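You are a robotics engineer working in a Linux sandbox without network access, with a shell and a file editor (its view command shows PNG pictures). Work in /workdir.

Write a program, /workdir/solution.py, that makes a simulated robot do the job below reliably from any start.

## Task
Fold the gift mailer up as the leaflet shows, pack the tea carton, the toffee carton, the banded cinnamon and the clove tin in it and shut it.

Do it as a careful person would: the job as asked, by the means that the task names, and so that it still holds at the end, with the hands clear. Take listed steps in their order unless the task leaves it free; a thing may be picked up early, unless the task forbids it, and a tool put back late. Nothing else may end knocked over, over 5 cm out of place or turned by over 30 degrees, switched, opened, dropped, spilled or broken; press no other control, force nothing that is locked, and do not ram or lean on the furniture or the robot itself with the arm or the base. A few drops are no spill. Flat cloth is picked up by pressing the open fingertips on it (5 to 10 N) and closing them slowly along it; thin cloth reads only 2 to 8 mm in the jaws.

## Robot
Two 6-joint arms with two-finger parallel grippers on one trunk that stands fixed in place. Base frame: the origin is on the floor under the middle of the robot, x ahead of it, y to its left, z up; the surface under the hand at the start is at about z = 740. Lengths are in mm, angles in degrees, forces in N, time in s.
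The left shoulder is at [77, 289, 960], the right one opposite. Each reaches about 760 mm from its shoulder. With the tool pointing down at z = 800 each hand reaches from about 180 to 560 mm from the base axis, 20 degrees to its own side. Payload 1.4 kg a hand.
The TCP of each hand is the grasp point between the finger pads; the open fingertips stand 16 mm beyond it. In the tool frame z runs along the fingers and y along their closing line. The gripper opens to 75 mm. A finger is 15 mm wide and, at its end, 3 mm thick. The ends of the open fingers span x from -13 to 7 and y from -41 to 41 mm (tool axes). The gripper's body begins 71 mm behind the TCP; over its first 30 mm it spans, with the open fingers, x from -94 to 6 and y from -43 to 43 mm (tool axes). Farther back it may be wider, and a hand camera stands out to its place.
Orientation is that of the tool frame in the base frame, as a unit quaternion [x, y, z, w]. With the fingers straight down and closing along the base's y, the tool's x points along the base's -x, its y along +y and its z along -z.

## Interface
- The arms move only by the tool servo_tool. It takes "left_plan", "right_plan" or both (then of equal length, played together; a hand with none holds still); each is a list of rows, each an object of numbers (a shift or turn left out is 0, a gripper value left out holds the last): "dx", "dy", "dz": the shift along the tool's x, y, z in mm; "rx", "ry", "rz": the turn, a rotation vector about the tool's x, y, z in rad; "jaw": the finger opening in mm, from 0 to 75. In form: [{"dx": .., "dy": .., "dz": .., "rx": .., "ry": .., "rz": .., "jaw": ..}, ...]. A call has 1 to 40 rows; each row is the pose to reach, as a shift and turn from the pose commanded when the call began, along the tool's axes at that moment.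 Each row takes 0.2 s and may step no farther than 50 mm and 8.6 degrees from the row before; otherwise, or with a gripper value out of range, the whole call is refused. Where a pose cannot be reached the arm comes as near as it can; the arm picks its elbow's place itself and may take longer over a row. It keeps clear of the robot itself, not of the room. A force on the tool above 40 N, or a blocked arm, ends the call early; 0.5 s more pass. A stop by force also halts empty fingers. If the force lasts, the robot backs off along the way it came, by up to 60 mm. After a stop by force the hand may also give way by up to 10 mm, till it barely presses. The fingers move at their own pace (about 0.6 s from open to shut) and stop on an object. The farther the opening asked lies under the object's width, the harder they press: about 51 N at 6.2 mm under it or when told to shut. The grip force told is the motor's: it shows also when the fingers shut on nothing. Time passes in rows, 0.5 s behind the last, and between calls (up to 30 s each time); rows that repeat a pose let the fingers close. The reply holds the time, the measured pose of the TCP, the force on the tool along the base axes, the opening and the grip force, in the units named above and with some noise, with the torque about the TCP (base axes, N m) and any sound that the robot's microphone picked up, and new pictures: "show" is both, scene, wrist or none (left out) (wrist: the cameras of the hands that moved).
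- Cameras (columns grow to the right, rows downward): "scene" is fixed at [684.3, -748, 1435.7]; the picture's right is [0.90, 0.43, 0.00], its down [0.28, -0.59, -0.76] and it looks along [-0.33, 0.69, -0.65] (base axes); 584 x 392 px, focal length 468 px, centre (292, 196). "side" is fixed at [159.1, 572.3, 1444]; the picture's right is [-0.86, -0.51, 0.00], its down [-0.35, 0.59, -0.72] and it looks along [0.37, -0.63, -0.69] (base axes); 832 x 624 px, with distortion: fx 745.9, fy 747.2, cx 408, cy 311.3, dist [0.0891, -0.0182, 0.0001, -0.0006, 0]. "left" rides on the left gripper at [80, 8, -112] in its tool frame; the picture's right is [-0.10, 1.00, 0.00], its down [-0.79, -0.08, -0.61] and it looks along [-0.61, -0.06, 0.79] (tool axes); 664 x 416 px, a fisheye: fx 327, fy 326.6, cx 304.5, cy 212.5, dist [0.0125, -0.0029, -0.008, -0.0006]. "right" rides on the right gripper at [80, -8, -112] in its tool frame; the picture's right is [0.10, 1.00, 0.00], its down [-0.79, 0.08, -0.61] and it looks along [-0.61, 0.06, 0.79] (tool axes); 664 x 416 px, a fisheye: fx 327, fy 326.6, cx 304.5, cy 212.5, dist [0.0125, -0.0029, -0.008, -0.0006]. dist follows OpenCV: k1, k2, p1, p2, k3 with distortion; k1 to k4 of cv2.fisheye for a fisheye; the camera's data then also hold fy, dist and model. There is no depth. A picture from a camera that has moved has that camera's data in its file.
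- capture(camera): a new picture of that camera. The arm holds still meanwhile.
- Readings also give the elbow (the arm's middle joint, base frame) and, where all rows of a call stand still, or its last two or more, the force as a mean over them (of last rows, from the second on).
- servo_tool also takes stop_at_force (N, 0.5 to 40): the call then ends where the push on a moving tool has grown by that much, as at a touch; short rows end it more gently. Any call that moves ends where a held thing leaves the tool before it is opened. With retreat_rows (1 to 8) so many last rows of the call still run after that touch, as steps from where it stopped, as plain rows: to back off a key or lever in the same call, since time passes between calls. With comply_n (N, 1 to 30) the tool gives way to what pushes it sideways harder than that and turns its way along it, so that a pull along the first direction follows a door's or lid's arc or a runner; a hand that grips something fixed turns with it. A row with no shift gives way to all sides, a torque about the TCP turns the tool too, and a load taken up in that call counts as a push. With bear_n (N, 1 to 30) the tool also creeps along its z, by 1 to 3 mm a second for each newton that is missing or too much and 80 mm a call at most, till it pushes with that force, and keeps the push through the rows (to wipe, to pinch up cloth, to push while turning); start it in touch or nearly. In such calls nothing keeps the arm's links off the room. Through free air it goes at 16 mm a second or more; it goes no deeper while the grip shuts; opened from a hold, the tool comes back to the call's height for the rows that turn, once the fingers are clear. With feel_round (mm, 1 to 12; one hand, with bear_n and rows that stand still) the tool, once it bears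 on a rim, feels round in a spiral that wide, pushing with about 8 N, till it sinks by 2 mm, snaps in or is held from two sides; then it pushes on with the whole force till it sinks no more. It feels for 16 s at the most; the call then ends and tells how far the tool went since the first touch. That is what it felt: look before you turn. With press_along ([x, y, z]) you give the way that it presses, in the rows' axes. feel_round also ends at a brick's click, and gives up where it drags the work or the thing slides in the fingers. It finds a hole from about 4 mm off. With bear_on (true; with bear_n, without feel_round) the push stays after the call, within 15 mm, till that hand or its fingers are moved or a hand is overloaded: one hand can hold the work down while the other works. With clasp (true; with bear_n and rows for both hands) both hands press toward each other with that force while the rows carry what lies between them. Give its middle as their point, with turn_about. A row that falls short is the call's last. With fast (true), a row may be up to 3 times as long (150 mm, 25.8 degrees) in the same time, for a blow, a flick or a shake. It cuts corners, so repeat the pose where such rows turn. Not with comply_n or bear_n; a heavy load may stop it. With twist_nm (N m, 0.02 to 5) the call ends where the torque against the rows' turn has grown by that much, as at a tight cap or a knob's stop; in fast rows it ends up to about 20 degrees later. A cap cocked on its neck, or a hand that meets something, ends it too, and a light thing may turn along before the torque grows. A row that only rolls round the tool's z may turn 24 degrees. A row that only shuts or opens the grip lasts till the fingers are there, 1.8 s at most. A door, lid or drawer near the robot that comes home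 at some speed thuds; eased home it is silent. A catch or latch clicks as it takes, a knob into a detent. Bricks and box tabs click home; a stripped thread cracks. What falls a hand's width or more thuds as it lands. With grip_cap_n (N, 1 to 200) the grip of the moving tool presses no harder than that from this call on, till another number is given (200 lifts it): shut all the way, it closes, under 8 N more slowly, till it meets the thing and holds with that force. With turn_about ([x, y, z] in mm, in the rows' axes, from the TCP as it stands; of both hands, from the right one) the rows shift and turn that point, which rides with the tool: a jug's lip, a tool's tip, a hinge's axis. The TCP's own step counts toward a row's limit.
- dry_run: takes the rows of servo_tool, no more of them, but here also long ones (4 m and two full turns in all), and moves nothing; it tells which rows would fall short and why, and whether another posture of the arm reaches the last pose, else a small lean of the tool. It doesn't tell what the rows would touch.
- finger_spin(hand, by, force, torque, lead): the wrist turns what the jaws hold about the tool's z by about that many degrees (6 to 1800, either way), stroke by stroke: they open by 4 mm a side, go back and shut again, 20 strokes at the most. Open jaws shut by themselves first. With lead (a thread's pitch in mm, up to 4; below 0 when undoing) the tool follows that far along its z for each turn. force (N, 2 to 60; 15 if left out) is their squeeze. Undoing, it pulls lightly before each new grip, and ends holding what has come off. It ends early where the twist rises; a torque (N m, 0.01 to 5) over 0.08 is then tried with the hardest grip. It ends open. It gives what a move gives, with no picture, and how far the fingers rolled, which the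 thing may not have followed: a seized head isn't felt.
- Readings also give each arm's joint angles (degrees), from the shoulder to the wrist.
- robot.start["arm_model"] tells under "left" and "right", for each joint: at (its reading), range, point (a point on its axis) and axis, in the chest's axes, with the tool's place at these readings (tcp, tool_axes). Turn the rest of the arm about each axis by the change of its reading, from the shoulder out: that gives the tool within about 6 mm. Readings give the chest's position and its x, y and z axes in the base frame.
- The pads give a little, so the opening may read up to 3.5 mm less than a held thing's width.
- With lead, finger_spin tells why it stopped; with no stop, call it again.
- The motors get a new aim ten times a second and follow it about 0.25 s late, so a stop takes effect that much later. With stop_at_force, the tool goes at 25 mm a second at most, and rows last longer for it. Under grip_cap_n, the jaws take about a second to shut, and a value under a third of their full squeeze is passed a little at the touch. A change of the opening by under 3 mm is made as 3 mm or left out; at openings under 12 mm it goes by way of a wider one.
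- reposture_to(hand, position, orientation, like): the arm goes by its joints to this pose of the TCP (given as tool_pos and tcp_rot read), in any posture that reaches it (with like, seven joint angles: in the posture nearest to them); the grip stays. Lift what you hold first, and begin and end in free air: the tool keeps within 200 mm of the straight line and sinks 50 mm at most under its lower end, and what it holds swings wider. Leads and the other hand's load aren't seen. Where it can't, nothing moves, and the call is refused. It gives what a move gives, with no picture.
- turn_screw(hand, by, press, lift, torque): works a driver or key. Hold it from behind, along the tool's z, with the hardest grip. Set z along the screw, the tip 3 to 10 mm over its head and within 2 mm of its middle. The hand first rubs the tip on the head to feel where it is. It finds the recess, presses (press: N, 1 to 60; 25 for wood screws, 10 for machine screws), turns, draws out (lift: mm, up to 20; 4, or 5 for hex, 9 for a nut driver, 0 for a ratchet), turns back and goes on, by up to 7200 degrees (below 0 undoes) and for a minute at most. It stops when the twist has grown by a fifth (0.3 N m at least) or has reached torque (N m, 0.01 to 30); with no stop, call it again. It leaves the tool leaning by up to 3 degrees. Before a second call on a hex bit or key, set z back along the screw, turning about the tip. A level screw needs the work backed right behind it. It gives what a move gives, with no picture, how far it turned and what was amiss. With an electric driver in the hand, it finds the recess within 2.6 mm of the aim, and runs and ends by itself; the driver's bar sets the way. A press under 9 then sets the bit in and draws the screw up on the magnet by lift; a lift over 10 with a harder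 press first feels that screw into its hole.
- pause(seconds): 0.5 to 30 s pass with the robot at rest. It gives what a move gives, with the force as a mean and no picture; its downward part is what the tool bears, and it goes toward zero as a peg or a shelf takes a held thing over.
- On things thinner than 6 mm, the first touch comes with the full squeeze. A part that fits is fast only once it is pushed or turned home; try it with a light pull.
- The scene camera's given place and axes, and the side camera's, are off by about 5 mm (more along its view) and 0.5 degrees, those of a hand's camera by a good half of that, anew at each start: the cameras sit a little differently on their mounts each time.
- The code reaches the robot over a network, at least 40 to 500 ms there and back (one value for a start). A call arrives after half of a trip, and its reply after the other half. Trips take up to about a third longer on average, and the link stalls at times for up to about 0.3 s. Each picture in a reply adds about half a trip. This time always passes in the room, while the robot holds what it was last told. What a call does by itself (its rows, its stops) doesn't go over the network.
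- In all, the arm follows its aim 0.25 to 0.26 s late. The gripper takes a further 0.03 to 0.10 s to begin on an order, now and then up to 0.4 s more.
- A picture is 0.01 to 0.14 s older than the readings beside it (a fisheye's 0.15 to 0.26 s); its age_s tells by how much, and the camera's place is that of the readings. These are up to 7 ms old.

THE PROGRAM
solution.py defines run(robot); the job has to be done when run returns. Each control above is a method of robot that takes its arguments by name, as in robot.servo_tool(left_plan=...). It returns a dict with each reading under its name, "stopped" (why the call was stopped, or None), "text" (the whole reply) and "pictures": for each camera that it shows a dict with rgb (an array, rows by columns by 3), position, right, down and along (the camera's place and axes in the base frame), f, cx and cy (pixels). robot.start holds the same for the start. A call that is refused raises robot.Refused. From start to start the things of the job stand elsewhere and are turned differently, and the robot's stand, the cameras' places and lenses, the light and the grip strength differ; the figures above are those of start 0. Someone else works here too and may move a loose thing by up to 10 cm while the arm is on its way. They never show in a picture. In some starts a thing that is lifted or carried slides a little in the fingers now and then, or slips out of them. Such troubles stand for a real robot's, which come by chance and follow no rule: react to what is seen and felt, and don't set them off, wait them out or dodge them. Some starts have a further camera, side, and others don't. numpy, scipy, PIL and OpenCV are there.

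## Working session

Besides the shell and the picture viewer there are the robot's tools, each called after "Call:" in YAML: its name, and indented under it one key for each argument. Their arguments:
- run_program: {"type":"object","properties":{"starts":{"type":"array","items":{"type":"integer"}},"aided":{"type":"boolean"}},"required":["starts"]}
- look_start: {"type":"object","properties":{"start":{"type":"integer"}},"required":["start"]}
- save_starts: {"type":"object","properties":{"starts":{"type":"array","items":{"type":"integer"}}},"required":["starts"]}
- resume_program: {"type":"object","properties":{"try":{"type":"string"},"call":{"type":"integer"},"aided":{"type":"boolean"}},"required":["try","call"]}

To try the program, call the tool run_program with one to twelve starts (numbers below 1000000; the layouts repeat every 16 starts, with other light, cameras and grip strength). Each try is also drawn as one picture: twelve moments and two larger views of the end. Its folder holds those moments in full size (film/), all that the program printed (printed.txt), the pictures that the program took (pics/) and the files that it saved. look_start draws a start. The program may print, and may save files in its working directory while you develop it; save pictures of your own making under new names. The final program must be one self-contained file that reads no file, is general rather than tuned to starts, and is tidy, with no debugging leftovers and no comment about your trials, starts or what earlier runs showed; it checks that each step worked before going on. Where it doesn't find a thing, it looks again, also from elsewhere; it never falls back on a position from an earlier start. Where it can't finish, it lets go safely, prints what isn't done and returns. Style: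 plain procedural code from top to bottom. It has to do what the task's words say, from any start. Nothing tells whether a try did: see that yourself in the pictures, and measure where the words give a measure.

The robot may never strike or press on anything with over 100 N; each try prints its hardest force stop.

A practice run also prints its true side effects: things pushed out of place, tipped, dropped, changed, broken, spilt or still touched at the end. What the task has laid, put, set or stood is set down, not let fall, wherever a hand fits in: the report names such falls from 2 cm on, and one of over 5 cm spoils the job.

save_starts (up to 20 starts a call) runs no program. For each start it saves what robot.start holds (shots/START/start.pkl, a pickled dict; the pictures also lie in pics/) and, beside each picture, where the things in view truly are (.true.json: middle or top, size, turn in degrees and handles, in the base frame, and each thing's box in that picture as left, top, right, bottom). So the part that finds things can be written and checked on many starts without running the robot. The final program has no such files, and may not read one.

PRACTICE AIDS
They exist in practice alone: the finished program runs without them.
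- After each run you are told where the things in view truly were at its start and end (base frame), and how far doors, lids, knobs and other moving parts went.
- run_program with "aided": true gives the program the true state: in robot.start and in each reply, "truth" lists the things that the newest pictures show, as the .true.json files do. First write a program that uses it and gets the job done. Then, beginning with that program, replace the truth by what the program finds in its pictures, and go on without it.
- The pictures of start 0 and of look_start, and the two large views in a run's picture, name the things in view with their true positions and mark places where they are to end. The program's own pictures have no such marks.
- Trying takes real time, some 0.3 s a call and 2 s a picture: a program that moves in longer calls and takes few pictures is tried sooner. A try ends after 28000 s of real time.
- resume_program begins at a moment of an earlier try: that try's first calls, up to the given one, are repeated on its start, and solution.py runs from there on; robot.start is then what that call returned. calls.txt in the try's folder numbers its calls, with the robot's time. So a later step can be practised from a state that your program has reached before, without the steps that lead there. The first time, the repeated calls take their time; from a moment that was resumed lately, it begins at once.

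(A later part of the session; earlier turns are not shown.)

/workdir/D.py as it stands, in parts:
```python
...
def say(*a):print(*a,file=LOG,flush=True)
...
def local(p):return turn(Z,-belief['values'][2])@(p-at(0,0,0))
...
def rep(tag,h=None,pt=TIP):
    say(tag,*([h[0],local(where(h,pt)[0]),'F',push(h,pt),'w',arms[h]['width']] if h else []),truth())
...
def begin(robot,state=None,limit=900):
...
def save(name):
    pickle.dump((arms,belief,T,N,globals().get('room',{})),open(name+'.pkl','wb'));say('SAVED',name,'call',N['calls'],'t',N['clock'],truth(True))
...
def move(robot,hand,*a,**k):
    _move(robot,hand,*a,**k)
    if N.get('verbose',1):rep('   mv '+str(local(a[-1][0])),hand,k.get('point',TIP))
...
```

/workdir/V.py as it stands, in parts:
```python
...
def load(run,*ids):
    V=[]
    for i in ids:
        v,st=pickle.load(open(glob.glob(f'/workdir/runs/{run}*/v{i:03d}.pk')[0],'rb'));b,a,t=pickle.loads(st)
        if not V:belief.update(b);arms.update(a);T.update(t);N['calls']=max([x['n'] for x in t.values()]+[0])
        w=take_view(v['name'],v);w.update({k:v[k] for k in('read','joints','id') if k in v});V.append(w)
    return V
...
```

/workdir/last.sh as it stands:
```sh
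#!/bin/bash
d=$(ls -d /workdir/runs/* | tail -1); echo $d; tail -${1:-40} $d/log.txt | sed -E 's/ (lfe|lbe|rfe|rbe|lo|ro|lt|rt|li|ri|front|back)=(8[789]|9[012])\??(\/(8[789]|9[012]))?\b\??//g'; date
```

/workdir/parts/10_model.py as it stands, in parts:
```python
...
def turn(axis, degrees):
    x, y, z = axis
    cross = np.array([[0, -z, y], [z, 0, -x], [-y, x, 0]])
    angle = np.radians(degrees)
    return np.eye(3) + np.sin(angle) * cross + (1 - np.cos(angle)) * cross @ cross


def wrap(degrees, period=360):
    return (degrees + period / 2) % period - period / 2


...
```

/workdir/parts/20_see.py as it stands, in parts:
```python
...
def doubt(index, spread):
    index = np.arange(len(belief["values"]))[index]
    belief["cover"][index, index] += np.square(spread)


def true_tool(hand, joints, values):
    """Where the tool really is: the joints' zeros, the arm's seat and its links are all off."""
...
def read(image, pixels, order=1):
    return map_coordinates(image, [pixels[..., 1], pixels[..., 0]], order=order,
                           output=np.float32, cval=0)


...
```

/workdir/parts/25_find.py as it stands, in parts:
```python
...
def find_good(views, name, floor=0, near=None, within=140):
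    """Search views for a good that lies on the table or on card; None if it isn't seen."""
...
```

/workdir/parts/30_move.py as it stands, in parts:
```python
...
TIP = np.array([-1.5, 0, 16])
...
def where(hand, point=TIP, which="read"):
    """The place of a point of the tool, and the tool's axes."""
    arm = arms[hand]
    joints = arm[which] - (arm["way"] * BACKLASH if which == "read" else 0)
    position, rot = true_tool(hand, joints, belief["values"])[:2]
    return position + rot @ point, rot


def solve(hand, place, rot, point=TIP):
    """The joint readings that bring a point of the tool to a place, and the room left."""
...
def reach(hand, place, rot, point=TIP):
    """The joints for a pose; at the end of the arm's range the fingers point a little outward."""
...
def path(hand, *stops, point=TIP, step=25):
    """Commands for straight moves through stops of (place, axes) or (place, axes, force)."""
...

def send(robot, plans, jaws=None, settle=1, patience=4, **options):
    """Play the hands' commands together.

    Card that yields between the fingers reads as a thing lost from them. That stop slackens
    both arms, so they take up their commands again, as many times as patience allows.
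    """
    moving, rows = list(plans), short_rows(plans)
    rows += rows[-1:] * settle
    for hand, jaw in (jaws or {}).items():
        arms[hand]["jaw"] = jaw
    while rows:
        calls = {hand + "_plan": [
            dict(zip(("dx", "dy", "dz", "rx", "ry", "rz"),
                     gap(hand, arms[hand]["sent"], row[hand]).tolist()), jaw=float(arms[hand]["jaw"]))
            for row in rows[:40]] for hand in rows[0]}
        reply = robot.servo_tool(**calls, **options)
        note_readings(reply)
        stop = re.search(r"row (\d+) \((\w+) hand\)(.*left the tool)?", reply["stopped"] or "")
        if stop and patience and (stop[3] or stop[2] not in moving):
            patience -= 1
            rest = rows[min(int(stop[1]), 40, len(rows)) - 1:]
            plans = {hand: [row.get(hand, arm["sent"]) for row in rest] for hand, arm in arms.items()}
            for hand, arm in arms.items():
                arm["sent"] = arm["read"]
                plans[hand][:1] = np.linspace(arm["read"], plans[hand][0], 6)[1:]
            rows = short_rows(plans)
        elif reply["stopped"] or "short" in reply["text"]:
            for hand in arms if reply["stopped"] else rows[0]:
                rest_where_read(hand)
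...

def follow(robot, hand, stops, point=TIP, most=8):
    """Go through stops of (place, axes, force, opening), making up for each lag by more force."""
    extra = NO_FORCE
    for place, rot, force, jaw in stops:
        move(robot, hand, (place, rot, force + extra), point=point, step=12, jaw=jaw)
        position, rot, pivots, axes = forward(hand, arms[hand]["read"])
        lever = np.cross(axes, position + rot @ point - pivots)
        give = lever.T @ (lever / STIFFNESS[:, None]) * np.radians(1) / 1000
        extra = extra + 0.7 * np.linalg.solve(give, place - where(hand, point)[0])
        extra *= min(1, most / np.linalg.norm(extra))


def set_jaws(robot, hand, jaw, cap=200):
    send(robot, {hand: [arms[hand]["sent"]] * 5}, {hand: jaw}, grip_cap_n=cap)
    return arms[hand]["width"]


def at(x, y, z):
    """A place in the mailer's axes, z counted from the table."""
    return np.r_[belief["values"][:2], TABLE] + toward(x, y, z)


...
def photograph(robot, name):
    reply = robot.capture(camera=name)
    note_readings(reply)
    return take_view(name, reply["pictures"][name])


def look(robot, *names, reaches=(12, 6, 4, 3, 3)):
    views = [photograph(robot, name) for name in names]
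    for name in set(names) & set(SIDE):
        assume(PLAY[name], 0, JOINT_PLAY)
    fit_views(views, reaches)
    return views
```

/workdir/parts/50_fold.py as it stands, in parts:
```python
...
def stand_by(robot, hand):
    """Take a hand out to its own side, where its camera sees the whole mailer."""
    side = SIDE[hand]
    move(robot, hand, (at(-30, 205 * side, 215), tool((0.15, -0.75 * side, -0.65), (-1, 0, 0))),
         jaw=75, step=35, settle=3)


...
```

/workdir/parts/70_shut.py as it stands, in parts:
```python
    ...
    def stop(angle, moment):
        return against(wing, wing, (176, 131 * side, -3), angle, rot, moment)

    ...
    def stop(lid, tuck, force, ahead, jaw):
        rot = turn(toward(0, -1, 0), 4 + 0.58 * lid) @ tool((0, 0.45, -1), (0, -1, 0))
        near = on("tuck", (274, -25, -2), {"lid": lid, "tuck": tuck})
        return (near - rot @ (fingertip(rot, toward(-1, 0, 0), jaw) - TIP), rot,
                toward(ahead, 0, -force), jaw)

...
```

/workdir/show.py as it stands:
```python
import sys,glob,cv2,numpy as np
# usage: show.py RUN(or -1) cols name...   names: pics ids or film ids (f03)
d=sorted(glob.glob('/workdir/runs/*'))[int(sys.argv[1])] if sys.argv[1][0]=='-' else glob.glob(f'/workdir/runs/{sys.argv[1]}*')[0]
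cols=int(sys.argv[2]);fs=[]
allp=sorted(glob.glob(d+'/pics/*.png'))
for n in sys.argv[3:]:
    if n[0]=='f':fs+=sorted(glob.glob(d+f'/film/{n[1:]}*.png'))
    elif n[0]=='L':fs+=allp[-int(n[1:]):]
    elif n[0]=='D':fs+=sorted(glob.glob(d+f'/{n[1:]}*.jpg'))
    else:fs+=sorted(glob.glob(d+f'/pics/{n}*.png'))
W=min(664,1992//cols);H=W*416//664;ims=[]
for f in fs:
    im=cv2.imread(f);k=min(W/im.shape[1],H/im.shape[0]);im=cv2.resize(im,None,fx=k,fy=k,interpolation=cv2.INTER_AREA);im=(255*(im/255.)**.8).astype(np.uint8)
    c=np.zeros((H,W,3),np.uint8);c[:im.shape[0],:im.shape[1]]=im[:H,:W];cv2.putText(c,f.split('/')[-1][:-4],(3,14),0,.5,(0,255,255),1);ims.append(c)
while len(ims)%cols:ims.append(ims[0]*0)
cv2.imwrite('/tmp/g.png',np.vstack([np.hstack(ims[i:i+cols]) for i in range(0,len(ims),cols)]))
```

View /tmp/g.png

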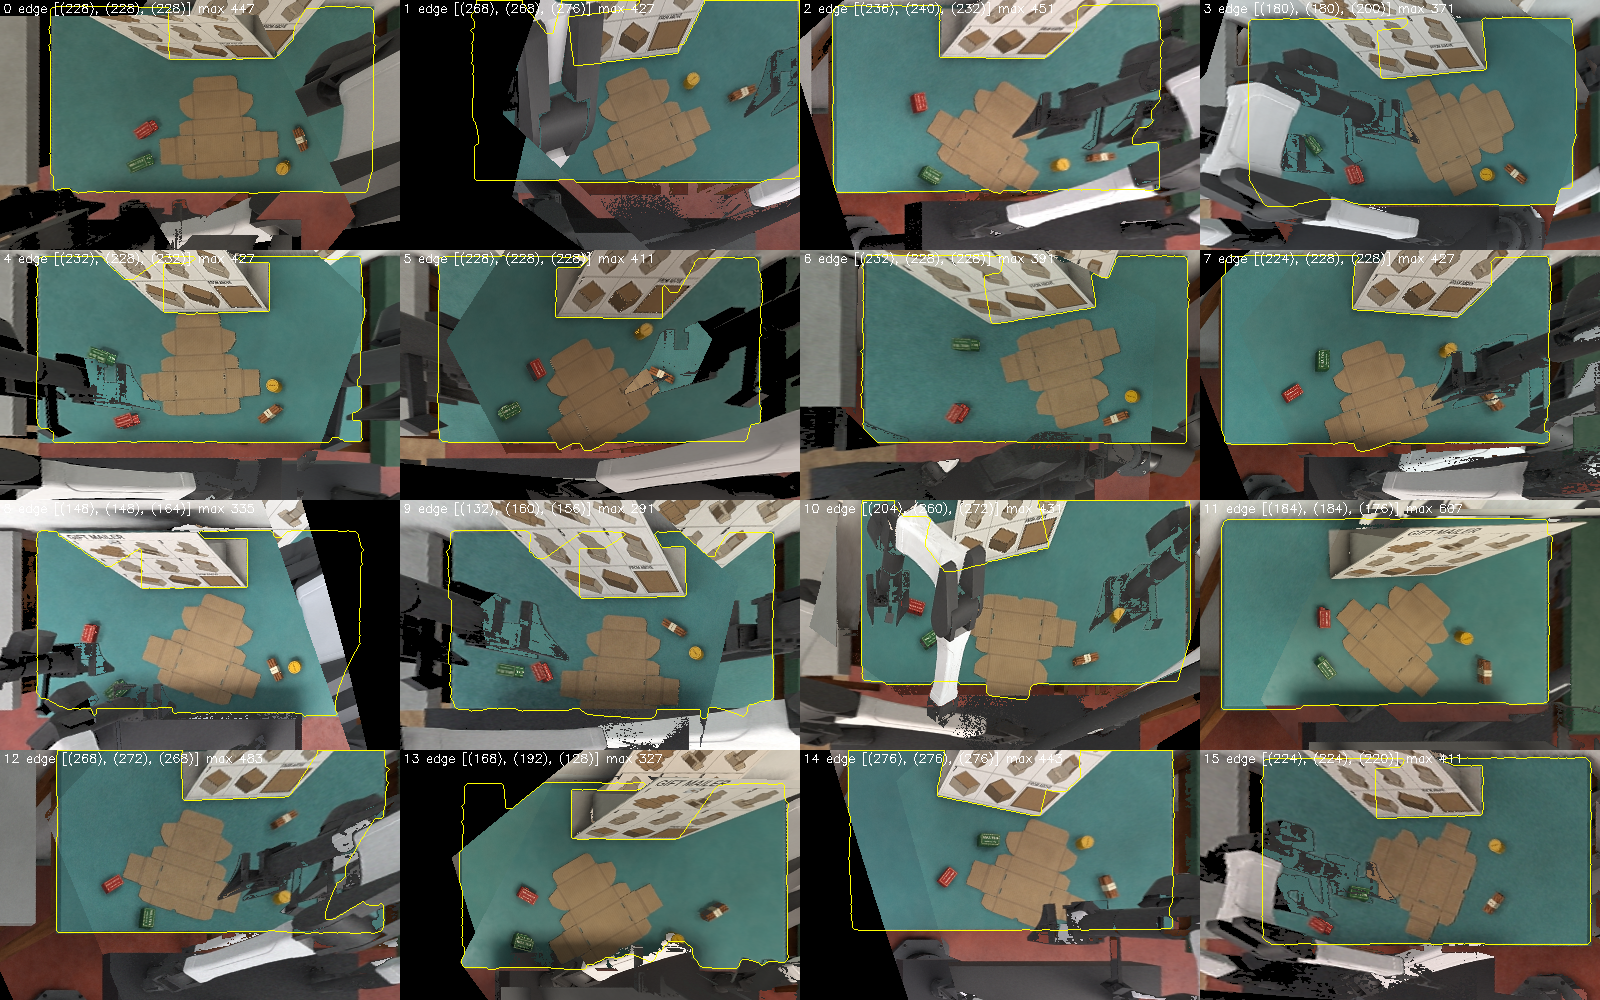

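```bash
cd /workdir
python - <<'E'
p='/workdir/parts/30_move.py';s=open(p).read()
s=s.replace('''def follow(robot''','''def travel(robot, hand, place, rot, point=TIP, **options):
    """Go straight to a place, turning the tool the way that the wrist's range allows."""
    start, joints = where(hand, point, "planned")[0], arms[hand]["planned"]
    change = reach(hand, place, rot, point) - joints
    stops = [(start + (place - start) * part,
              true_tool(hand, joints + change * part, belief["values"])[1])
             for part in np.linspace(0, 1, 2 + int(np.abs(change).max() / 25))[1:]]
    move(robot, hand, *stops, point=point, step=35, **options)


def follow(robot''')
open(p,'w').write(s)
E
cat > parts/35_goods.py <<'E'


# ---------------------------------------------------------- handling goods

GRIP = np.array([-4, 0, 8])
PITCH = 36


def holding(pitch=PITCH, roll=0):
    """The tool's axes in those of a good that it grips across its width."""
    return turn(X, roll) @ turn(Y, -pitch) @ TOOL_DOWN


def grip_at(pose, hold, lift=0):
    return pose[:3] + (13 + lift) * Z, turn(Z, pose[3]) @ hold


def choose_grip(hand, name, pose, holds):
    """The good's pose, turned as its symmetry allows, and the first hold within reach."""
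    poses = [pose + (0, 0, 0, spin) for spin in range(0, 360, 15 if name == "clove tin" else 180)]
    for hold in holds:
        rooms = [min(solve(hand, *grip_at(turned, hold, lift), GRIP)[1] for lift in (0, 80))
                 for turned in poses]
        if max(rooms) > 7:
            return poses[np.argmax(rooms)], hold
    return None


def take(robot, hand, name, holds):
    """Look at a good from close above and grip it; its pose and the hold, or None."""
    width = GOODS[name][1]
    for _ in range(3):
        grip = choose_grip(hand, name, room[name], holds)
        if grip is None:
            return None
        pose, hold = grip
        travel(robot, hand, *grip_at(pose, hold, 80), GRIP, jaw=75, settle=2)
        seen = find_good([photograph(robot, hand)], name, pose[2] - TABLE, pose[:3])
        if seen is None:
            return None
        room[name] = seen
        say('seen',name,seen,T.get(name,{}).get('centre'),T.get(name,{}).get('yaw'))
        change = np.r_[seen[:3] - pose[:3], wrap(seen[3] - pose[3], 180) * (name != "clove tin")]
        if np.abs(change).max() > 20:
            continue
        pose = pose + change
        move(robot, hand, grip_at(pose, hold, 30), point=GRIP, jaw=min(width + 28, 75))
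        move(robot, hand, grip_at(pose, hold), point=GRIP, step=8, settle=2)
        if abs(set_jaws(robot, hand, 0, cap=10) - width) < 6:
            rep('held',hand,GRIP)
            return pose, hold
        rep('missed',hand,GRIP)
        set_jaws(robot, hand, 75)
        move(robot, hand, grip_at(pose, hold, 80), point=GRIP)
    return None


def set_down(robot, hand, name, pose, hold):
    move(robot, hand, grip_at(pose, hold, 20), point=GRIP, step=12, settle=2, patience=0)
    move(robot, hand, grip_at(pose, hold, -1), point=GRIP, step=6, settle=2, patience=0)
    set_jaws(robot, hand, GOODS[name][1] + 8)
    room[name] = pose
    move(robot, hand, grip_at(pose, hold, 25), point=GRIP, step=10, settle=0)
E
cat > parts/60_pack.py <<'E'


# ----------------------------------------------------------------- packing
# Three goods lie side by side on the mailer's floor, and the tin on the tea carton.

PACKING = {"banded cinnamon": (2, -59, CARD), "toffee carton": (6, 52, CARD),
           "tea carton": (6, -7, CARD), "clove tin": (14, -7, CARD + 20)}


def pack(robot, hand, name):
    grip = take(robot, hand, name, [holding()])
    if grip is None:
        return False
    spot = np.array(PACKING[name])
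    hold = holding(roll=spot[1] / 7)

    def goal(side=0):
        return np.r_[at(*spot + side * Y), belief["values"][2]]

    move(robot, hand, grip_at(*grip, 35), point=GRIP, step=12, settle=0, patience=0)
    travel(robot, hand, *grip_at(np.r_[at(0, 230 * SIDE[hand], 0), goal()[3]], hold, 85), GRIP,
           settle=0, patience=0)
    move(robot, hand, grip_at(goal(), hold, 85 - spot[2]), point=GRIP, settle=2, patience=0)
    doubt(PLACE, (2, 2, 1))
    look(robot, hand)
    move(robot, hand, grip_at(goal(), hold, 70 - spot[2]), point=GRIP, patience=0)
    set_down(robot, hand, name, goal(), hold)
    move(robot, hand, grip_at(goal(), hold, 85 - spot[2]), point=GRIP, settle=0)
    move(robot, hand, grip_at(np.r_[at(0, 230 * SIDE[hand], 0), goal()[3]], hold, 95), point=GRIP,
         step=35, jaw=75)
    return True
E
grep -n "withdraw\|save(" runs/059_start4/solution.py; tail -3 runs/059_start4/log.txt | cut -c1-250
cat > solution.py <<'E'
import sys; sys.path.insert(0,'/workdir')
from D import *
import D
D.say=say
def gt():say('   goods',{n[:3]:(local(np.array(T[n]['centre'])).round().tolist(),round(wrap(T[n]['yaw']-belief['values'][2],180)),T[n]['tilt']) for n in GOODS if n in T})
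def run(robot):
    robot=begin(robot,'059_start4/box',limit=600)
    try:
        for h in SIDE:stand_by(robot,h)
        doubt(PLACE,(4,4,2));V=look(robot,'left','right','scene')
        for n in GOODS:room[n]=np.r_[T[n]['centre'][:2],TABLE,T[n]['yaw']]
        grip=take(robot,'left','tea carton',[holding(p,r) for r in(0,8,-8) for p in(PITCH,20,0)])
        say(grip)
        if grip:
            move(robot,'left',grip_at(*grip,35),point=GRIP,step=12);g=np.array([420,440,TABLE,0.])
            travel(robot,'left',*grip_at(g,grip[1],35),GRIP);set_down(robot,'left','tea carton',g,grip[1]);move(robot,'left',grip_at(g,grip[1],80),point=GRIP)
        for n,h in zip(PACKING,('right','left','left','right')):
            say(n,pack(robot,h,n));photograph(robot,'scene');gt()
        for h in SIDE:stand_by(robot,h)
        doubt(PLACE,(4,4,2));V=look(robot,'left','right');gt()
        for n in GOODS:
            p=find_good(V,n,PACKING[n][2],at(0,0,0));say(n,p is not None and local(p[:3]))
        save('packed')
    except Trouble as e:say('TROUBLE',e)
E
```

```text
9:                withdraw(robot,h,45);doubt(PLACE,(2,2,1));look(robot,h,o);hold_front(robot,o);doubt(PLACE,(2,2,1));look(robot,h)
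10:            roll_side(robot,h);rep(('seat',seat_tabs(robot,h)),h);withdraw(robot,h)
14:            save(h[0])
15:        withdraw(robot,'right',45);doubt(PLACE,(2,2,1));look(robot,'left','right');save('box')
SAVED l call 201 t 488.5 [393 -2 4][393.5  -1.3   5.1] front=91/90 back=89/89 lfe=90?/90 lbe=90?/90 lo=90?/90 lt=90?/90 li=89?/90 rfe=90/90 rbe=90/90 ro=90/90 rt=89/90 ri=91/90
  fit ['26le', '27ri'] 395 1.01 [392 -8 5][392.6  -6.6   4.8] front=91?/90 back=90/89 lfe=90/90 lbe=90?/90 lo=90/90 lt=89/90 li=89?/90 rfe=90/90 rbe=90/90 ro=90/90 rt=89/90 ri=91/90
SAVED box call 204 t 492.3 [392 -8 5][392.6  -6.6   4.8] front=91?/90 back=90/89 lfe=90/90 lbe=90?/90 lo=90/90 lt=89/90 li=89?/90 rfe=90/90 rbe=90/90 ro=90/90 rt=89/90 ri=91/90
```

Call:
resume_program:
  try: "059_start4"
  call: 204
  aided: true

```text
start 4: the program ran to its end; ended at 535 s after 21 calls; force stops 1, the hardest at 40 N; side effects: none; picture: runs/069_start4/film.png
truly, at the start (base frame, mm): gift mailer middle [456.0, -7.0, 741.0], turned -88.0 degrees; tea carton middle [565.0, 373.0, 750.0], turned 68.0 degrees; gift mailer inside top [460.0, -7.0, 743.0], turned -88.0 degrees; toffee carton middle [311.0, 275.0, 749.0], turned 109.0 degrees; banded cinnamon middle [339.0, -291.0, 749.0], turned 128.0 degrees; clove tin middle [448.0, -308.0, 749.0], turned 89.0 degrees; gift mailer left front ear middle [364.0, 114.0, 741.0], turned to -0.0 degrees (shut 90.0, open 0.0); gift mailer left inner wall middle [447.0, 197.0, 741.0], turned to 0.0 degrees (shut 90.0, open 0.0); gift mailer left wall top middle [449.0, 163.0, 741.0], turned to 0.0 degrees (shut 90.0, open 0.0); gift mailer right front ear middle [375.0, -135.0, 741.0], turned to -0.0 degrees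 (shut 90.0, open 0.0); gift mailer left outer wall middle [450.0, 128.0, 741.0], turned to -0.0 degrees (shut 90.0, open 0.0); gift mailer front wall middle [368.0, -11.0, 741.0], turned to 0.0 degrees (shut 90.0, open 0.0); gift mailer right outer wall middle [462.0, -142.0, 741.0], turned to -0.0 degrees (shut 90.0, open 0.0); gift mailer right wall top middle [463.0, -176.0, 741.0], turned to 0.0 degrees (shut 90.0, open 0.0); gift mailer right inner wall middle [465.0, -211.0, 741.0], turned to 0.0 degrees (shut 90.0, open 0.0); gift mailer left back ear middle [537.0, 122.0, 741.0], turned to 0.0 degrees (shut 90.0, open 0.0)
truly, at the end (base frame, mm): gift mailer middle [392.0, -8.0, 741.0], turned -85.0 degrees; tea carton middle [403.0, 444.0, 750.0], turned 2.0 degrees; gift mailer inside top [396.0, -8.0, 743.0], turned -85.0 degrees; toffee carton middle [308.0, 271.0, 749.0], turned 111.0 degrees; banded cinnamon middle [336.0, -285.0, 749.0], turned 131.0 degrees; clove tin middle [448.0, -308.0, 749.0], turned 89.0 degrees; gift mailer right outer wall middle [400.0, -112.0, 773.0], turned to 89.6 degrees (shut 90.0, open 0.0); gift mailer right inner wall middle [399.0, -104.0, 774.0], turned to 90.7 degrees (shut 90.0, open 0.0); gift mailer right wall top middle [400.0, -108.0, 805.0], turned to 88.6 degrees (shut 90.0, open 0.0); gift mailer right back ear middle [431.0, -106.0, 772.0], turned to 89.5 degrees (shut 90.0, open 0.0); gift mailer right lid wing middle [459.0, -119.0, 860.0], turned to -0.1 degrees (shut 90.0, open 0.0); gift mailer front wall middle [336.0, -13.0, 773.0], turned to 90.8 degrees (shut 90.0, open 0.0); gift mailer back wall middle [448.0, -4.0, 773.0], turned to 89.4 degrees (shut 90.0, open 0.0); gift mailer lid middle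 [449.0, -4.0, 859.0], turned to -0.2 degrees (shut 90.0, open 0.0); gift mailer left lid wing middle [440.0, 111.0, 860.0], turned to 0.3 degrees (shut 90.0, open 0.0); gift mailer tuck flap middle [450.0, -4.0, 942.0], turned to 0.0 degrees (shut 90.0, open 0.0)
truly, parts that move: gift mailer left front ear turns from 90 (shut) to 0 (open) degrees: -0 at the start, -0 to -0 on the way, -0 at the end; gift mailer left inner wall turns from 90 (shut) to 0 (open) degrees: 0 at the start, 0 to 89.9 on the way, 89.9 at the end; gift mailer left wall top turns from 90 (shut) to 0 (open) degrees: 0 at the start, 0 to 89.4 on the way, 89.4 at the end; gift mailer right front ear turns from 90 (shut) to 0 (open) degrees: -0 at the start, -0 to -0 on the way, -0 at the end; gift mailer left outer wall turns from 90 (shut) to 0 (open) degrees: -0 at the start, -0 to 89.6 on the way, 89.6 at the end; gift mailer front wall turns from 90 (shut) to 0 (open) degrees: 0 at the start, 0 to 90.8 on the way, 90.8 at the end; gift mailer right outer wall turns from 90 (shut) to 0 (open) degrees: -0 at the start, -0 to 89.6 on the way, 89.6 at the end; gift mailer right wall top turns from 90 (shut) to 0 (open) degrees: 0 at the start, 0 to 88.6 on the way, 88.6 at the end
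```

```bash
cd /workdir && ./last.sh 120 | sed -E 's/ \[3[0-9]+ -?[0-9]+ -?[0-9]+\].*//' | cut -c1-230
```

```text
/workdir/runs/069_start4
  fit ['28le', '29ri', '30sc'] 908 0.63
seen tea carton [573.  378.  740.   64.8] [565.0, 373.0, 750.0] 68.0
held l [211.8 375.2  15.5] F [-0.2 -0.6 -0.8] w 44.2
(array([573. , 378. , 740. ,  64.8]), array([[-0.8,  0. ,  0.6],
       [ 0. ,  1. ,  0. ],
       [-0.6,  0. , -0.8]]))
seen banded cinnamon [ 335.5 -286.5  740.   -48.6] [336.0, -285.0, 749.0] 131.0
!! servo_tool stopped in row 6 (right hand): the force on the tool passed its limit at 40 N (the readings are from after the stop); the commanded pose is now the measured one right joints allow a turn about the tool's z of: [50.0,
   at left [ 66.5 451.7  90. ] q [-24.8  16.  125.    9.1  78.4 -20.6] F [-0.6, 1.0, 0.2] [(102, 'finger', 'table'), (117, 'cam', 'plate'), (222, 'cam', 'right top')]
   at right [ -83.6 -274.6    5.1] q [ 16.9  18.1 147.4  -0.2 123.   59.3] F [-1.0, 0.1, 1.8] [(17, 'finger', 'table'), (89, 'cam', 'plate'), (95, 'body', 'right outer')]
TROUBLE a move ended early (stopped in row 6 (right hand): the force on the tool passed its limit at 40 N (the readings are from after the stop); the commanded pose is now the measured one)
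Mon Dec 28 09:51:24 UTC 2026
```

```bash
cd /workdir && tail -4 runs/069_start4/calls.txt | cut -c1-600; ls runs/069_start4/pics runs/069_start4/film | tr '\n' ' '; python show.py -1 3 L2 f11; grep '!!' runs/069_start4/log.txt
```

```text
222 531.4 s servo_tool
223 531.5 s capture
224 532.9 s servo_tool
225 534.5 s servo_tool
runs/069_start4/film: 00_492s.png 01_492s.png 02_501s.png 03_501s.png 04_501s.png 05_501s.png 06_531s.png 07_531s.png 08_531s.png 09_531s.png 10_535s.png 11_535s.png  runs/069_start4/pics: 249_right.json 249_right.png 252_left.json 252_left.png 253_right.json 253_right.png 254_scene.json 254_scene.png 256_left.json 256_left.png 269_right.json 269_right.png !! servo_tool stopped in row 6 (right hand): the force on the tool passed its limit at 40 N (the readings are from after the stop); the commanded pose is now the measured one right joints allow a turn about the tool's z of: [50.0, -190.0] | stops so far: 1, the hardest at 40 N | stopped in row 6 (right hand): the force on the tool passed its limit at 40 N (the readings are from after the stop); the commanded pose is now the measured one
```

View /workdir/runs/069_start4/film.png

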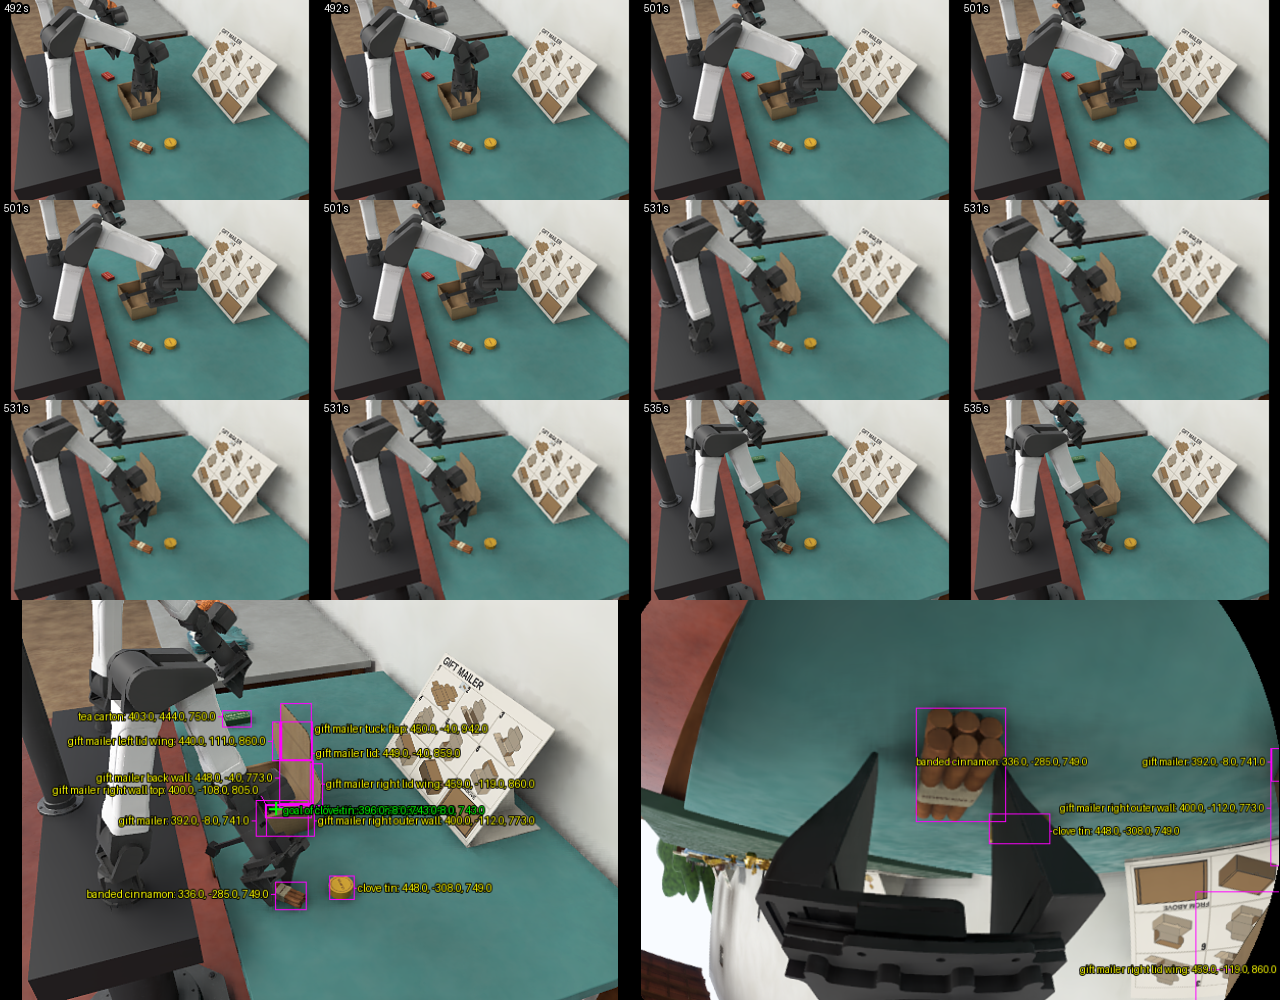

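```bash
cd /workdir && python - <<'E'
p='/workdir/parts/35_goods.py';s=open(p).read()
s=s.replace('(13 + lift)','(15 + lift)').replace('''        move(robot, hand, grip_at(pose, hold, 30), point=GRIP, jaw=min(width + 28, 75))
        move(robot, hand, grip_at(pose, hold), point=GRIP, step=8, settle=2)''','''        move(robot, hand, grip_at(pose, hold, 24), point=GRIP, step=18, jaw=min(width + 28, 75))
        move(robot, hand, grip_at(pose, hold), point=GRIP, step=5)''').replace('point=GRIP, step=6, settle=2, patience=0','point=GRIP, step=5, settle=2, patience=0').replace('hold, 20), point=GRIP, step=12','hold, 16), point=GRIP, step=12')
open(p,'w').write(s)
p='/workdir/parts/30_move.py';s=open(p).read()
s=s.replace('''    Card that yields between the fingers reads as a thing lost from them. That stop slackens
    both arms, so they take up their commands again, as many times as patience allows.
''','''    Card that yields between the fingers reads as a thing lost from them, and a light knock as
    a load. Any stop slackens both arms, so they take up their commands again, gently, as often
    as patience allows; after a load, only once.
''').replace('''        if stop and patience and (stop[3] or stop[2] not in moving):
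            patience -= 1
''','''        cost = 1 if stop and (stop[3] or stop[2] not in moving) else 3
        if stop and patience >= cost:
            patience -= cost
''').replace('patience=4','patience=5')
open(p,'w').write(s)
E
```

```text
(no output)
```

Call:
resume_program:
  try: "059_start4"
  call: 204
  aided: true

```text
start 4: the program ran to its end; ended at 652 s after 89 calls; force stops 0; side effects: none; picture: runs/070_start4/film.png
truly, at the start (base frame, mm): gift mailer middle [456.0, -7.0, 741.0], turned -88.0 degrees; tea carton middle [565.0, 373.0, 750.0], turned 68.0 degrees; gift mailer inside top [460.0, -7.0, 743.0], turned -88.0 degrees; toffee carton middle [311.0, 275.0, 749.0], turned 109.0 degrees; banded cinnamon middle [339.0, -291.0, 749.0], turned 128.0 degrees; clove tin middle [448.0, -308.0, 749.0], turned 89.0 degrees; gift mailer left front ear middle [364.0, 114.0, 741.0], turned to -0.0 degrees (shut 90.0, open 0.0); gift mailer left inner wall middle [447.0, 197.0, 741.0], turned to 0.0 degrees (shut 90.0, open 0.0); gift mailer left wall top middle [449.0, 163.0, 741.0], turned to 0.0 degrees (shut 90.0, open 0.0); gift mailer right front ear middle [375.0, -135.0, 741.0], turned to -0.0 degrees (shut 90.0, open 0.0); gift mailer left outer wall middle [450.0, 128.0, 741.0], turned to -0.0 degrees (shut 90.0, open 0.0); gift mailer front wall middle [368.0, -11.0, 741.0], turned to 0.0 degrees (shut 90.0, open 0.0); gift mailer right outer wall middle [462.0, -142.0, 741.0], turned to -0.0 degrees (shut 90.0, open 0.0); gift mailer right wall top middle [463.0, -176.0, 741.0], turned to 0.0 degrees (shut 90.0, open 0.0); gift mailer right inner wall middle [465.0, -211.0, 741.0], turned to 0.0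 degrees (shut 90.0, open 0.0); gift mailer left back ear middle [537.0, 122.0, 741.0], turned to 0.0 degrees (shut 90.0, open 0.0)
truly, at the end (base frame, mm): gift mailer middle [392.0, -5.0, 741.0], turned -86.0 degrees; tea carton middle [397.0, -10.0, 753.0], turned 4.0 degrees; gift mailer inside top [396.0, -5.0, 743.0], turned -86.0 degrees; toffee carton middle [395.0, 53.0, 752.0], turned -175.0 degrees; banded cinnamon middle [395.0, -68.0, 752.0], turned -177.0 degrees; clove tin middle [404.0, -11.0, 772.0], turned 157.0 degrees; gift mailer right lid wing middle [458.0, -116.0, 860.0], turned to -0.1 degrees (shut 90.0, open 0.0); gift mailer left lid wing middle [442.0, 114.0, 860.0], turned to 0.3 degrees (shut 90.0, open 0.0); gift mailer right wall top middle [399.0, -105.0, 805.0], turned to 88.6 degrees (shut 90.0, open 0.0); gift mailer left wall top middle [385.0, 95.0, 805.0], turned to 89.4 degrees (shut 90.0, open 0.0); gift mailer right outer wall middle [399.0, -109.0, 773.0], turned to 89.6 degrees (shut 90.0, open 0.0); gift mailer right inner wall middle [399.0, -102.0, 774.0], turned to 90.7 degrees (shut 90.0, open 0.0); gift mailer left outer wall middle [385.0, 98.0, 773.0], turned to 89.6 degrees (shut 90.0, open 0.0); gift mailer left inner wall middle [385.0, 91.0, 774.0], turned to 89.9 degrees (shut 90.0, open 0.0); gift mailer right back ear middle [431.0, -103.0, 772.0], turned to 89.5 degrees (shut 90.0, open 0.0); gift mailer tuck flap middle [451.0, -1.0, 942.0], turned to 0.0 degrees (shut 90.0, open 0.0)
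truly, parts that move: gift mailer left front ear turns from 90 (shut) to 0 (open) degrees: -0 at the start, -0 to -0 on the way, -0 at the end; gift mailer left inner wall turns from 90 (shut) to 0 (open) degrees: 0 at the start, 0 to 89.9 on the way, 89.9 at the end; gift mailer left wall top turns from 90 (shut) to 0 (open) degrees: 0 at the start, 0 to 89.4 on the way, 89.4 at the end; gift mailer right front ear turns from 90 (shut) to 0 (open) degrees: -0 at the start, -0 to -0 on the way, -0 at the end; gift mailer left outer wall turns from 90 (shut) to 0 (open) degrees: -0 at the start, -0 to 89.6 on the way, 89.6 at the end; gift mailer front wall turns from 90 (shut) to 0 (open) degrees: 0 at the start, 0 to 90.8 on the way, 90.7 at the end; gift mailer right outer wall turns from 90 (shut) to 0 (open) degrees: -0 at the start, -0 to 89.6 on the way, 89.6 at the end; gift mailer right wall top turns from 90 (shut) to 0 (open) degrees: 0 at the start, 0 to 88.6 on the way, 88.6 at the end
```

```bash
cd /workdir && ./last.sh 120 | sed -E 's/ \[3[0-9]+ -?[0-9]+ -?[0-9]+\].*//' | cut -c1-230
```

```text
/workdir/runs/070_start4
  fit ['28le', '29ri', '30sc'] 957 0.64
seen tea carton [572.5 377.5 740.   64.8] [565.0, 373.0, 750.0] 68.0
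held l [210.5 375.2  15.7] F [-0.4 -0.7 -0.1] w 44.4
(array([572.5, 377.5, 740. ,  64.8]), array([[-0.8,  0. ,  0.6],
       [ 0. ,  1. ,  0. ],
       [-0.6,  0. , -0.8]]))
seen banded cinnamon [ 337.  -288.   740.   -48.6] [336.0, -285.0, 749.0] 131.0
held r [ -81.  -274.3   12.6] F [-0.6  0.7  2.1] w 28.0
  fit ['31ri'] 220 0.73
banded cinnamon True
   goods {'tea': ([44.0, 451.0, 10.0], -2, 0), 'tof': ([-64.0, 286.0, 9.0], -74, 0), 'ban': ([-3.0, -58.0, 12.0], 0, 0), 'clo': ([30.0, -302.0, 9.0], 84, 0)}
seen toffee carton [310.  268.5 740.  -70.2] [308.0, 271.0, 749.0] 111.0
held l [-65.7 286.7  13.4] F [ 0.3 -0.8  0.2] w 41.2
  fit ['32le'] 157 0.63
toffee carton True
   goods {'tea': ([45.0, 450.0, 10.0], -2, 0), 'tof': ([4.0, 61.0, 12.0], 0, 0), 'ban': ([-6.0, -60.0, 12.0], -2, 0), 'clo': ([27.0, -303.0, 9.0], 84, 0)}
seen tea carton [409.5 443.5 740.    2.7] [403.0, 444.0, 750.0] 3.0
held l [ 49.  450.9  16.4] F [ 2.  -0.  -3.7] w 44.0
  fit ['33le'] 182 0.7
tea carton True
   goods {'tea': ([1.0, -3.0, 13.0], -1, 0), 'tof': ([4.0, 61.0, 12.0], 0, 0), 'ban': ([-6.0, -60.0, 12.0], -2, 0), 'clo': ([28.0, -303.0, 9.0], 84, 0)}
seen clove tin [ 447.5 -311.   740.   -35.1] [448.0, -308.0, 749.0] 89.0
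held r [  24.7 -307.6   13.2] F [0.1 0.3 0.1] w 46.8
  fit ['34ri'] 198 0.82
clove tin True
   goods {'tea': ([1.0, -3.0, 13.0], 0, 0), 'tof': ([4.0, 60.0, 12.0], 1, 0), 'ban': ([-5.0, -60.0, 12.0], -1, 0), 'clo': ([8.0, -4.0, 32.0], -27, 0)}
  fit ['35le', '36ri'] 602 0.55
   goods {'tea': ([2.0, -4.0, 13.0], 0, 0), 'tof': ([5.0, 59.0, 12.0], 1, 0), 'ban': ([-3.0, -61.0, 12.0], -1, 0), 'clo': ([9.0, -5.0, 32.0], -27, 0)}
tea carton [  7.  -10.3   2.8]
toffee carton [ 8.9 64.2  2.8]
banded cinnamon False
clove tin [12.1 -8.2 22.8]
SAVED packed call 293 t 652.3
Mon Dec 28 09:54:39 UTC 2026
```

```bash
cd /workdir; for r in 046 048 052 059 061 065 068; do echo == $r; sed -n '/^def run/,$p' runs/${r}_start4/solution.py | cut -c1-260; done; grep -h "fit\|SAVED" runs/046_start4/log.txt runs/048_start4/log.txt runs/052_start4/log.txt | cut -c1-200
```

```text
== 046
def run(robot):
    robot=begin(robot,'021_start4/a',limit=1500);N['verbose']=0;N['dbg']=1
    try:
        for h in SIDE:
            withdraw(robot,OTHER[h])
            w=peel(robot,h,f'{h} inner',(0,233.7*SIDE[h],0),side_tool(h,0,.2),52,7);rep(('peel',w),h);withdraw(robot,h)
            assume(CREASE[f'{h} inner'],20,4);doubt(CREASE[f'{h} top'],2);doubt(PLACE,(3,3,1));look(robot,h)
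        w=peel(robot,'right','front',(-119.2,-45,0),tool((0,.45,-1),(0,-1,0)),44,10);rep(('peeled',w),'right')
        doubt(PLACE,(8,8,3));assume(CREASE['front'],19,6);look(robot,'right');save('b')
        w=fold_front(robot);peek(robot,'right',('front',w));tell()
        doubt(PLACE,(8,8,3));assume(CREASE['back'],22,10);look(robot,'right','scene');save('c')
        fold_back(robot)
        withdraw(robot,'right');withdraw(robot,'left');assume(CREASE['back'],88,5);peek(robot,'right');peek(robot,'scene');tell()
        doubt(PLACE,(8,8,3));look(robot,'right','left');save('d')
    except Trouble as e:say('TROUBLE',e)
== 048
def run(robot):
    robot=begin(robot,'046_start4/d',limit=1500);N['verbose']=0
    try:
        peek(robot,'right')
        for h in('left','right'):
            hold_side(robot,OTHER[h]);rep('hold',OTHER[h])
            for w in('back','front'):
                fold_ear(robot,h,w);assume(CREASE[f'{h} {w} ear'],90,6);doubt(PLACE,(2,2,1));doubt(CREASE[w],5)
                peek(robot,h,'ear rest');tell()
            if h=='right':
                save('e0')
                for w in('back','front'):nudge_wall(robot,h,w);peek(robot,h,'nudged')
            withdraw(robot,h)
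            if h=='left':withdraw(robot,OTHER[h])
            peek(robot,h);tell()
            look(robot,h)
        save('e')
        h='right'
        crease_side(robot,h);withdraw(robot,h);peek(robot,h,'creased');tell()
        doubt(PLACE,(3,3,1));look(robot,h,'scene')
        save('f')
    except Trouble as e:say('TROUBLE',e)
== 052
def run(robot):
    robot=begin(robot,'048_start4/e',limit=1500);N['verbose']=0
    try:
        h='right'
        withdraw(robot,'left');look(robot,'left');rep(('hold',hold_front(robot,'left')),'left');assume(CREASE['front'],90,2)
        stand_lid_up(robot,h);withdraw(robot,h);assume(CREASE['back'],87,5);doubt(PLACE,(2,2,1));look(robot,h)
        save('f');N['verbose']=1
        rep(('roll',roll_side(robot,h)),h);peek(robot,'scene');save('g')
        set_jaws(robot,h,35);peek(robot,'scene');withdraw(robot,h);peek(robot,'scene');peek(robot,h)
    except Trouble as e:say('TROUBLE',e)
== 059
def run(robot):
    robot=begin(robot,'052_start4/f',limit=900);N['verbose']=0
    try:
        for h in ('right','left'):
            o=OTHER[h]
            if h=='left':
                withdraw(robot,h,45);doubt(PLACE,(2,2,1));look(robot,h,o);hold_front(robot,o);doubt(PLACE,(2,2,1));look(robot,h)
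            roll_side(robot,h);rep(('seat',seat_tabs(robot,h)),h);withdraw(robot,h)
            for c in('outer','top','inner'):assume(CREASE[f'{h} {c}'],90,.5)
            for c in('front ear','back ear'):assume(CREASE[f'{h} {c}'],90,.5)
            assume(CREASE['front'],90,1);assume(CREASE['back'],89,1.5)
            save(h[0])
        withdraw(robot,'right',45);doubt(PLACE,(2,2,1));look(robot,'left','right');save('box')
    except Trouble as e:say('TROUBLE',e)
== 061
def run(robot):
    robot=begin(robot,'059_start4/box',limit=900);N['verbose']=0
    try:
        for h in SIDE:stand_by(robot,h)
        for h in ('left','right'):
            o=OTHER[h]
            hold_front(robot,o);doubt(PLACE,(4,4,2));look(robot,h);fold_wing(robot,h);stand_by(robot,h)
            if h=='left':let_go(robot,o,45);stand_by(robot,o)
            assume(CREASE[h+' wing'],70,30);doubt(PLACE,(4,4,2));doubt(CREASE['back'],3);doubt(CREASE['lid'],3);look(robot,h,'scene')
            save(h[0])
        N['verbose']=1
        fold_tuck(robot);stand_by(robot,'right');let_go(robot,'left',45);stand_by(robot,'left')
        assume(CREASE['tuck'],50,20);doubt(PLACE,(4,4,2));doubt(CREASE['back'],3);doubt(CREASE['lid'],5);look(robot,'left','right')
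        save('tuck')
    except Trouble as e:say('TROUBLE',e)
== 065
def run(robot):
    robot=begin(robot,'061_start4/r',limit=900);N['verbose']=1
    try:
        crease_tuck(robot);stand_by(robot,'right');let_go(robot,'left',45);stand_by(robot,'left')
        assume(CREASE['tuck'],40,20);doubt(PLACE,(4,4,2));doubt(CREASE['back'],3);doubt(CREASE['lid'],5);look(robot,'left','right')
        save('tuck')
        fold_tuck(robot);save('max')
        shut_lid(robot);robot.pause(seconds=3);peek(robot,'left','end')
    except Trouble as e:say('TROUBLE',e)
== 068
def run(robot):
    robot=begin(robot,'065_start4/tuck',limit=900);N['verbose']=1
    try:
        shut_lid(robot);robot.pause(seconds=3);peek(robot,'left','end')
    except Trouble as e:say('TROUBLE',e)
  fit ['7le'] 220 0.3 [391 -11 3][393.6 -11.4   2.8]
  fit ['8le'] 434 0.24 [389 -4 4][389.9  -6.5   3.6] li=23/23
  fit ['9ri'] 296 0.32 [389 -4 4][390.6  -5.7   3.8] li=23/23
  fit ['10ri'] 414 0.25 [387 -6 4][389.   -4.5   3.3] li=23/23 ri=24/23
  fit ['11ri'] 252 0.32 [387 -6 4][388.4  -4.4   3.4] li=23/23 ri=24/23
  fit ['12ri'] 325 0.45 [382 -8 3][383.6  -6.3   3.1] front=16/16 li=23/23 ri=24/23
SAVED b call 55 t 107.2 [382 -8 3][383.6  -6.3   3.1] front=16/16 li=23/23 ri=24/23
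  fit ['13le', '14ri'] 465 0.6 [396 -2 3][396.   -2.5   3.4] front=56/57 back=23/22 li=23/23 ri=23?/23
  fit ['15ri', '16sc'] 918 0.36 [396 -3 3][398.8  -0.6   3.4] front=89/88 back=22/22 lfe=-18/-17 li=23/23 rfe=-18/-18 ri=23?/22
SAVED c call 77 t 163.2 [396 -3 3][398.8  -0.6   3.4] front=89/88 back=22/22 lfe=-18/-17 li=23/23 rfe=-18/-18 ri=23?/22
  fit ['17ri', '18le'] 740 0.41 [396 -2 4][396.9  -2.7   3.9] front=88?/88 back=149?/89 lfe=-18/-18 lbe=-14/-14 li=13/13 rfe=-18/-17 rbe=-14/-14 ri=23/24
SAVED d call 95 t 226.4 [396 -2 4][396.9  -2.7   3.9] front=88?/88 back=149?/89 lfe=-18/-18 lbe=-14/-14 li=13/13 rfe=-18/-17 rbe=-14/-14 ri=23/24
  fit ['19le'] 326 0.4 [393 -3 4][394.9  -3.5   4.1] front=81?/81 back=74/74 lfe=93/93 lbe=87/87 li=13/13 rfe=-14/-14 rbe=-15?/-15 ri=23/23
SAVED e0 call 124 t 342.4 [394 -3 4][394.9  -3.5   4.1] front=79?/79 back=72/72 lfe=93/93 lbe=87/87 li=13/13 rfe=95/95 rbe=88/88 ri=23/23
  fit ['20ri'] 322 0.51 [395 -2 5][397.4  -2.7   4.7] front=79?/84 back=74/76 lfe=93/93 lbe=87/87 lt=1/2 li=13/13 rfe=95/95 rbe=88?/88 ri=23/24
SAVED e call 133 t 364.6 [395 -2 5][397.4  -2.7   4.7] front=79?/84 back=74/76 lfe=93/93 lbe=87/87 lt=1/2 li=13/13 rfe=95/95 rbe=88?/88 ri=23/24
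  fit ['21ri', '22sc'] 680 0.57 [395 -3 5][398.   -1.7   4.8] front=79?/85 back=74/75 lfe=93/93 lbe=87/87 li=13/13 rfe=95/94 rbe=88?/88 ro=16?/17 ri=48/48
SAVED f call 145 t 392.9 [395 -3 5][398.   -1.7   4.8] front=79?/85 back=74/75 lfe=93/93 lbe=87/87 li=13/13 rfe=95/94 rbe=88?/88 ro=16?/17 ri=48/48
  fit ['21le'] 317 0.45 [395 -2 5][397.1  -3.1   4.7] front=79?/85 back=75/76 lfe=93/93 lbe=87/87 lt=1/2 li=13/14 rfe=95/95 rbe=88/88 ri=23/24
  fit ['22ri'] 277 0.39 [392 -1 5][395.6  -1.9   4.2] front=91/90 back=89/90 lfe=93/93 lbe=87/87 lt=1/2 li=13?/14 rfe=95?/95 rbe=88?/88 ri=23/24
SAVED f call 143 t 393.2 [392 -1 5][395.6  -1.9   4.2] front=91/90 back=89/90 lfe=93/93 lbe=87/87 lt=1/2 li=13?/14 rfe=95?/95 rbe=88?/88 ri=23/24
SAVED g call 160 t 414.4 [392 -1 5][395.6  -1.9   4.2] front=91/90 back=88/90 lfe=93/93 lbe=87/87 lt=1?/2 li=13?/14 rfe=90/95 rbe=90/88 ro=90/-0 rt=21/1 ri=134/24
```

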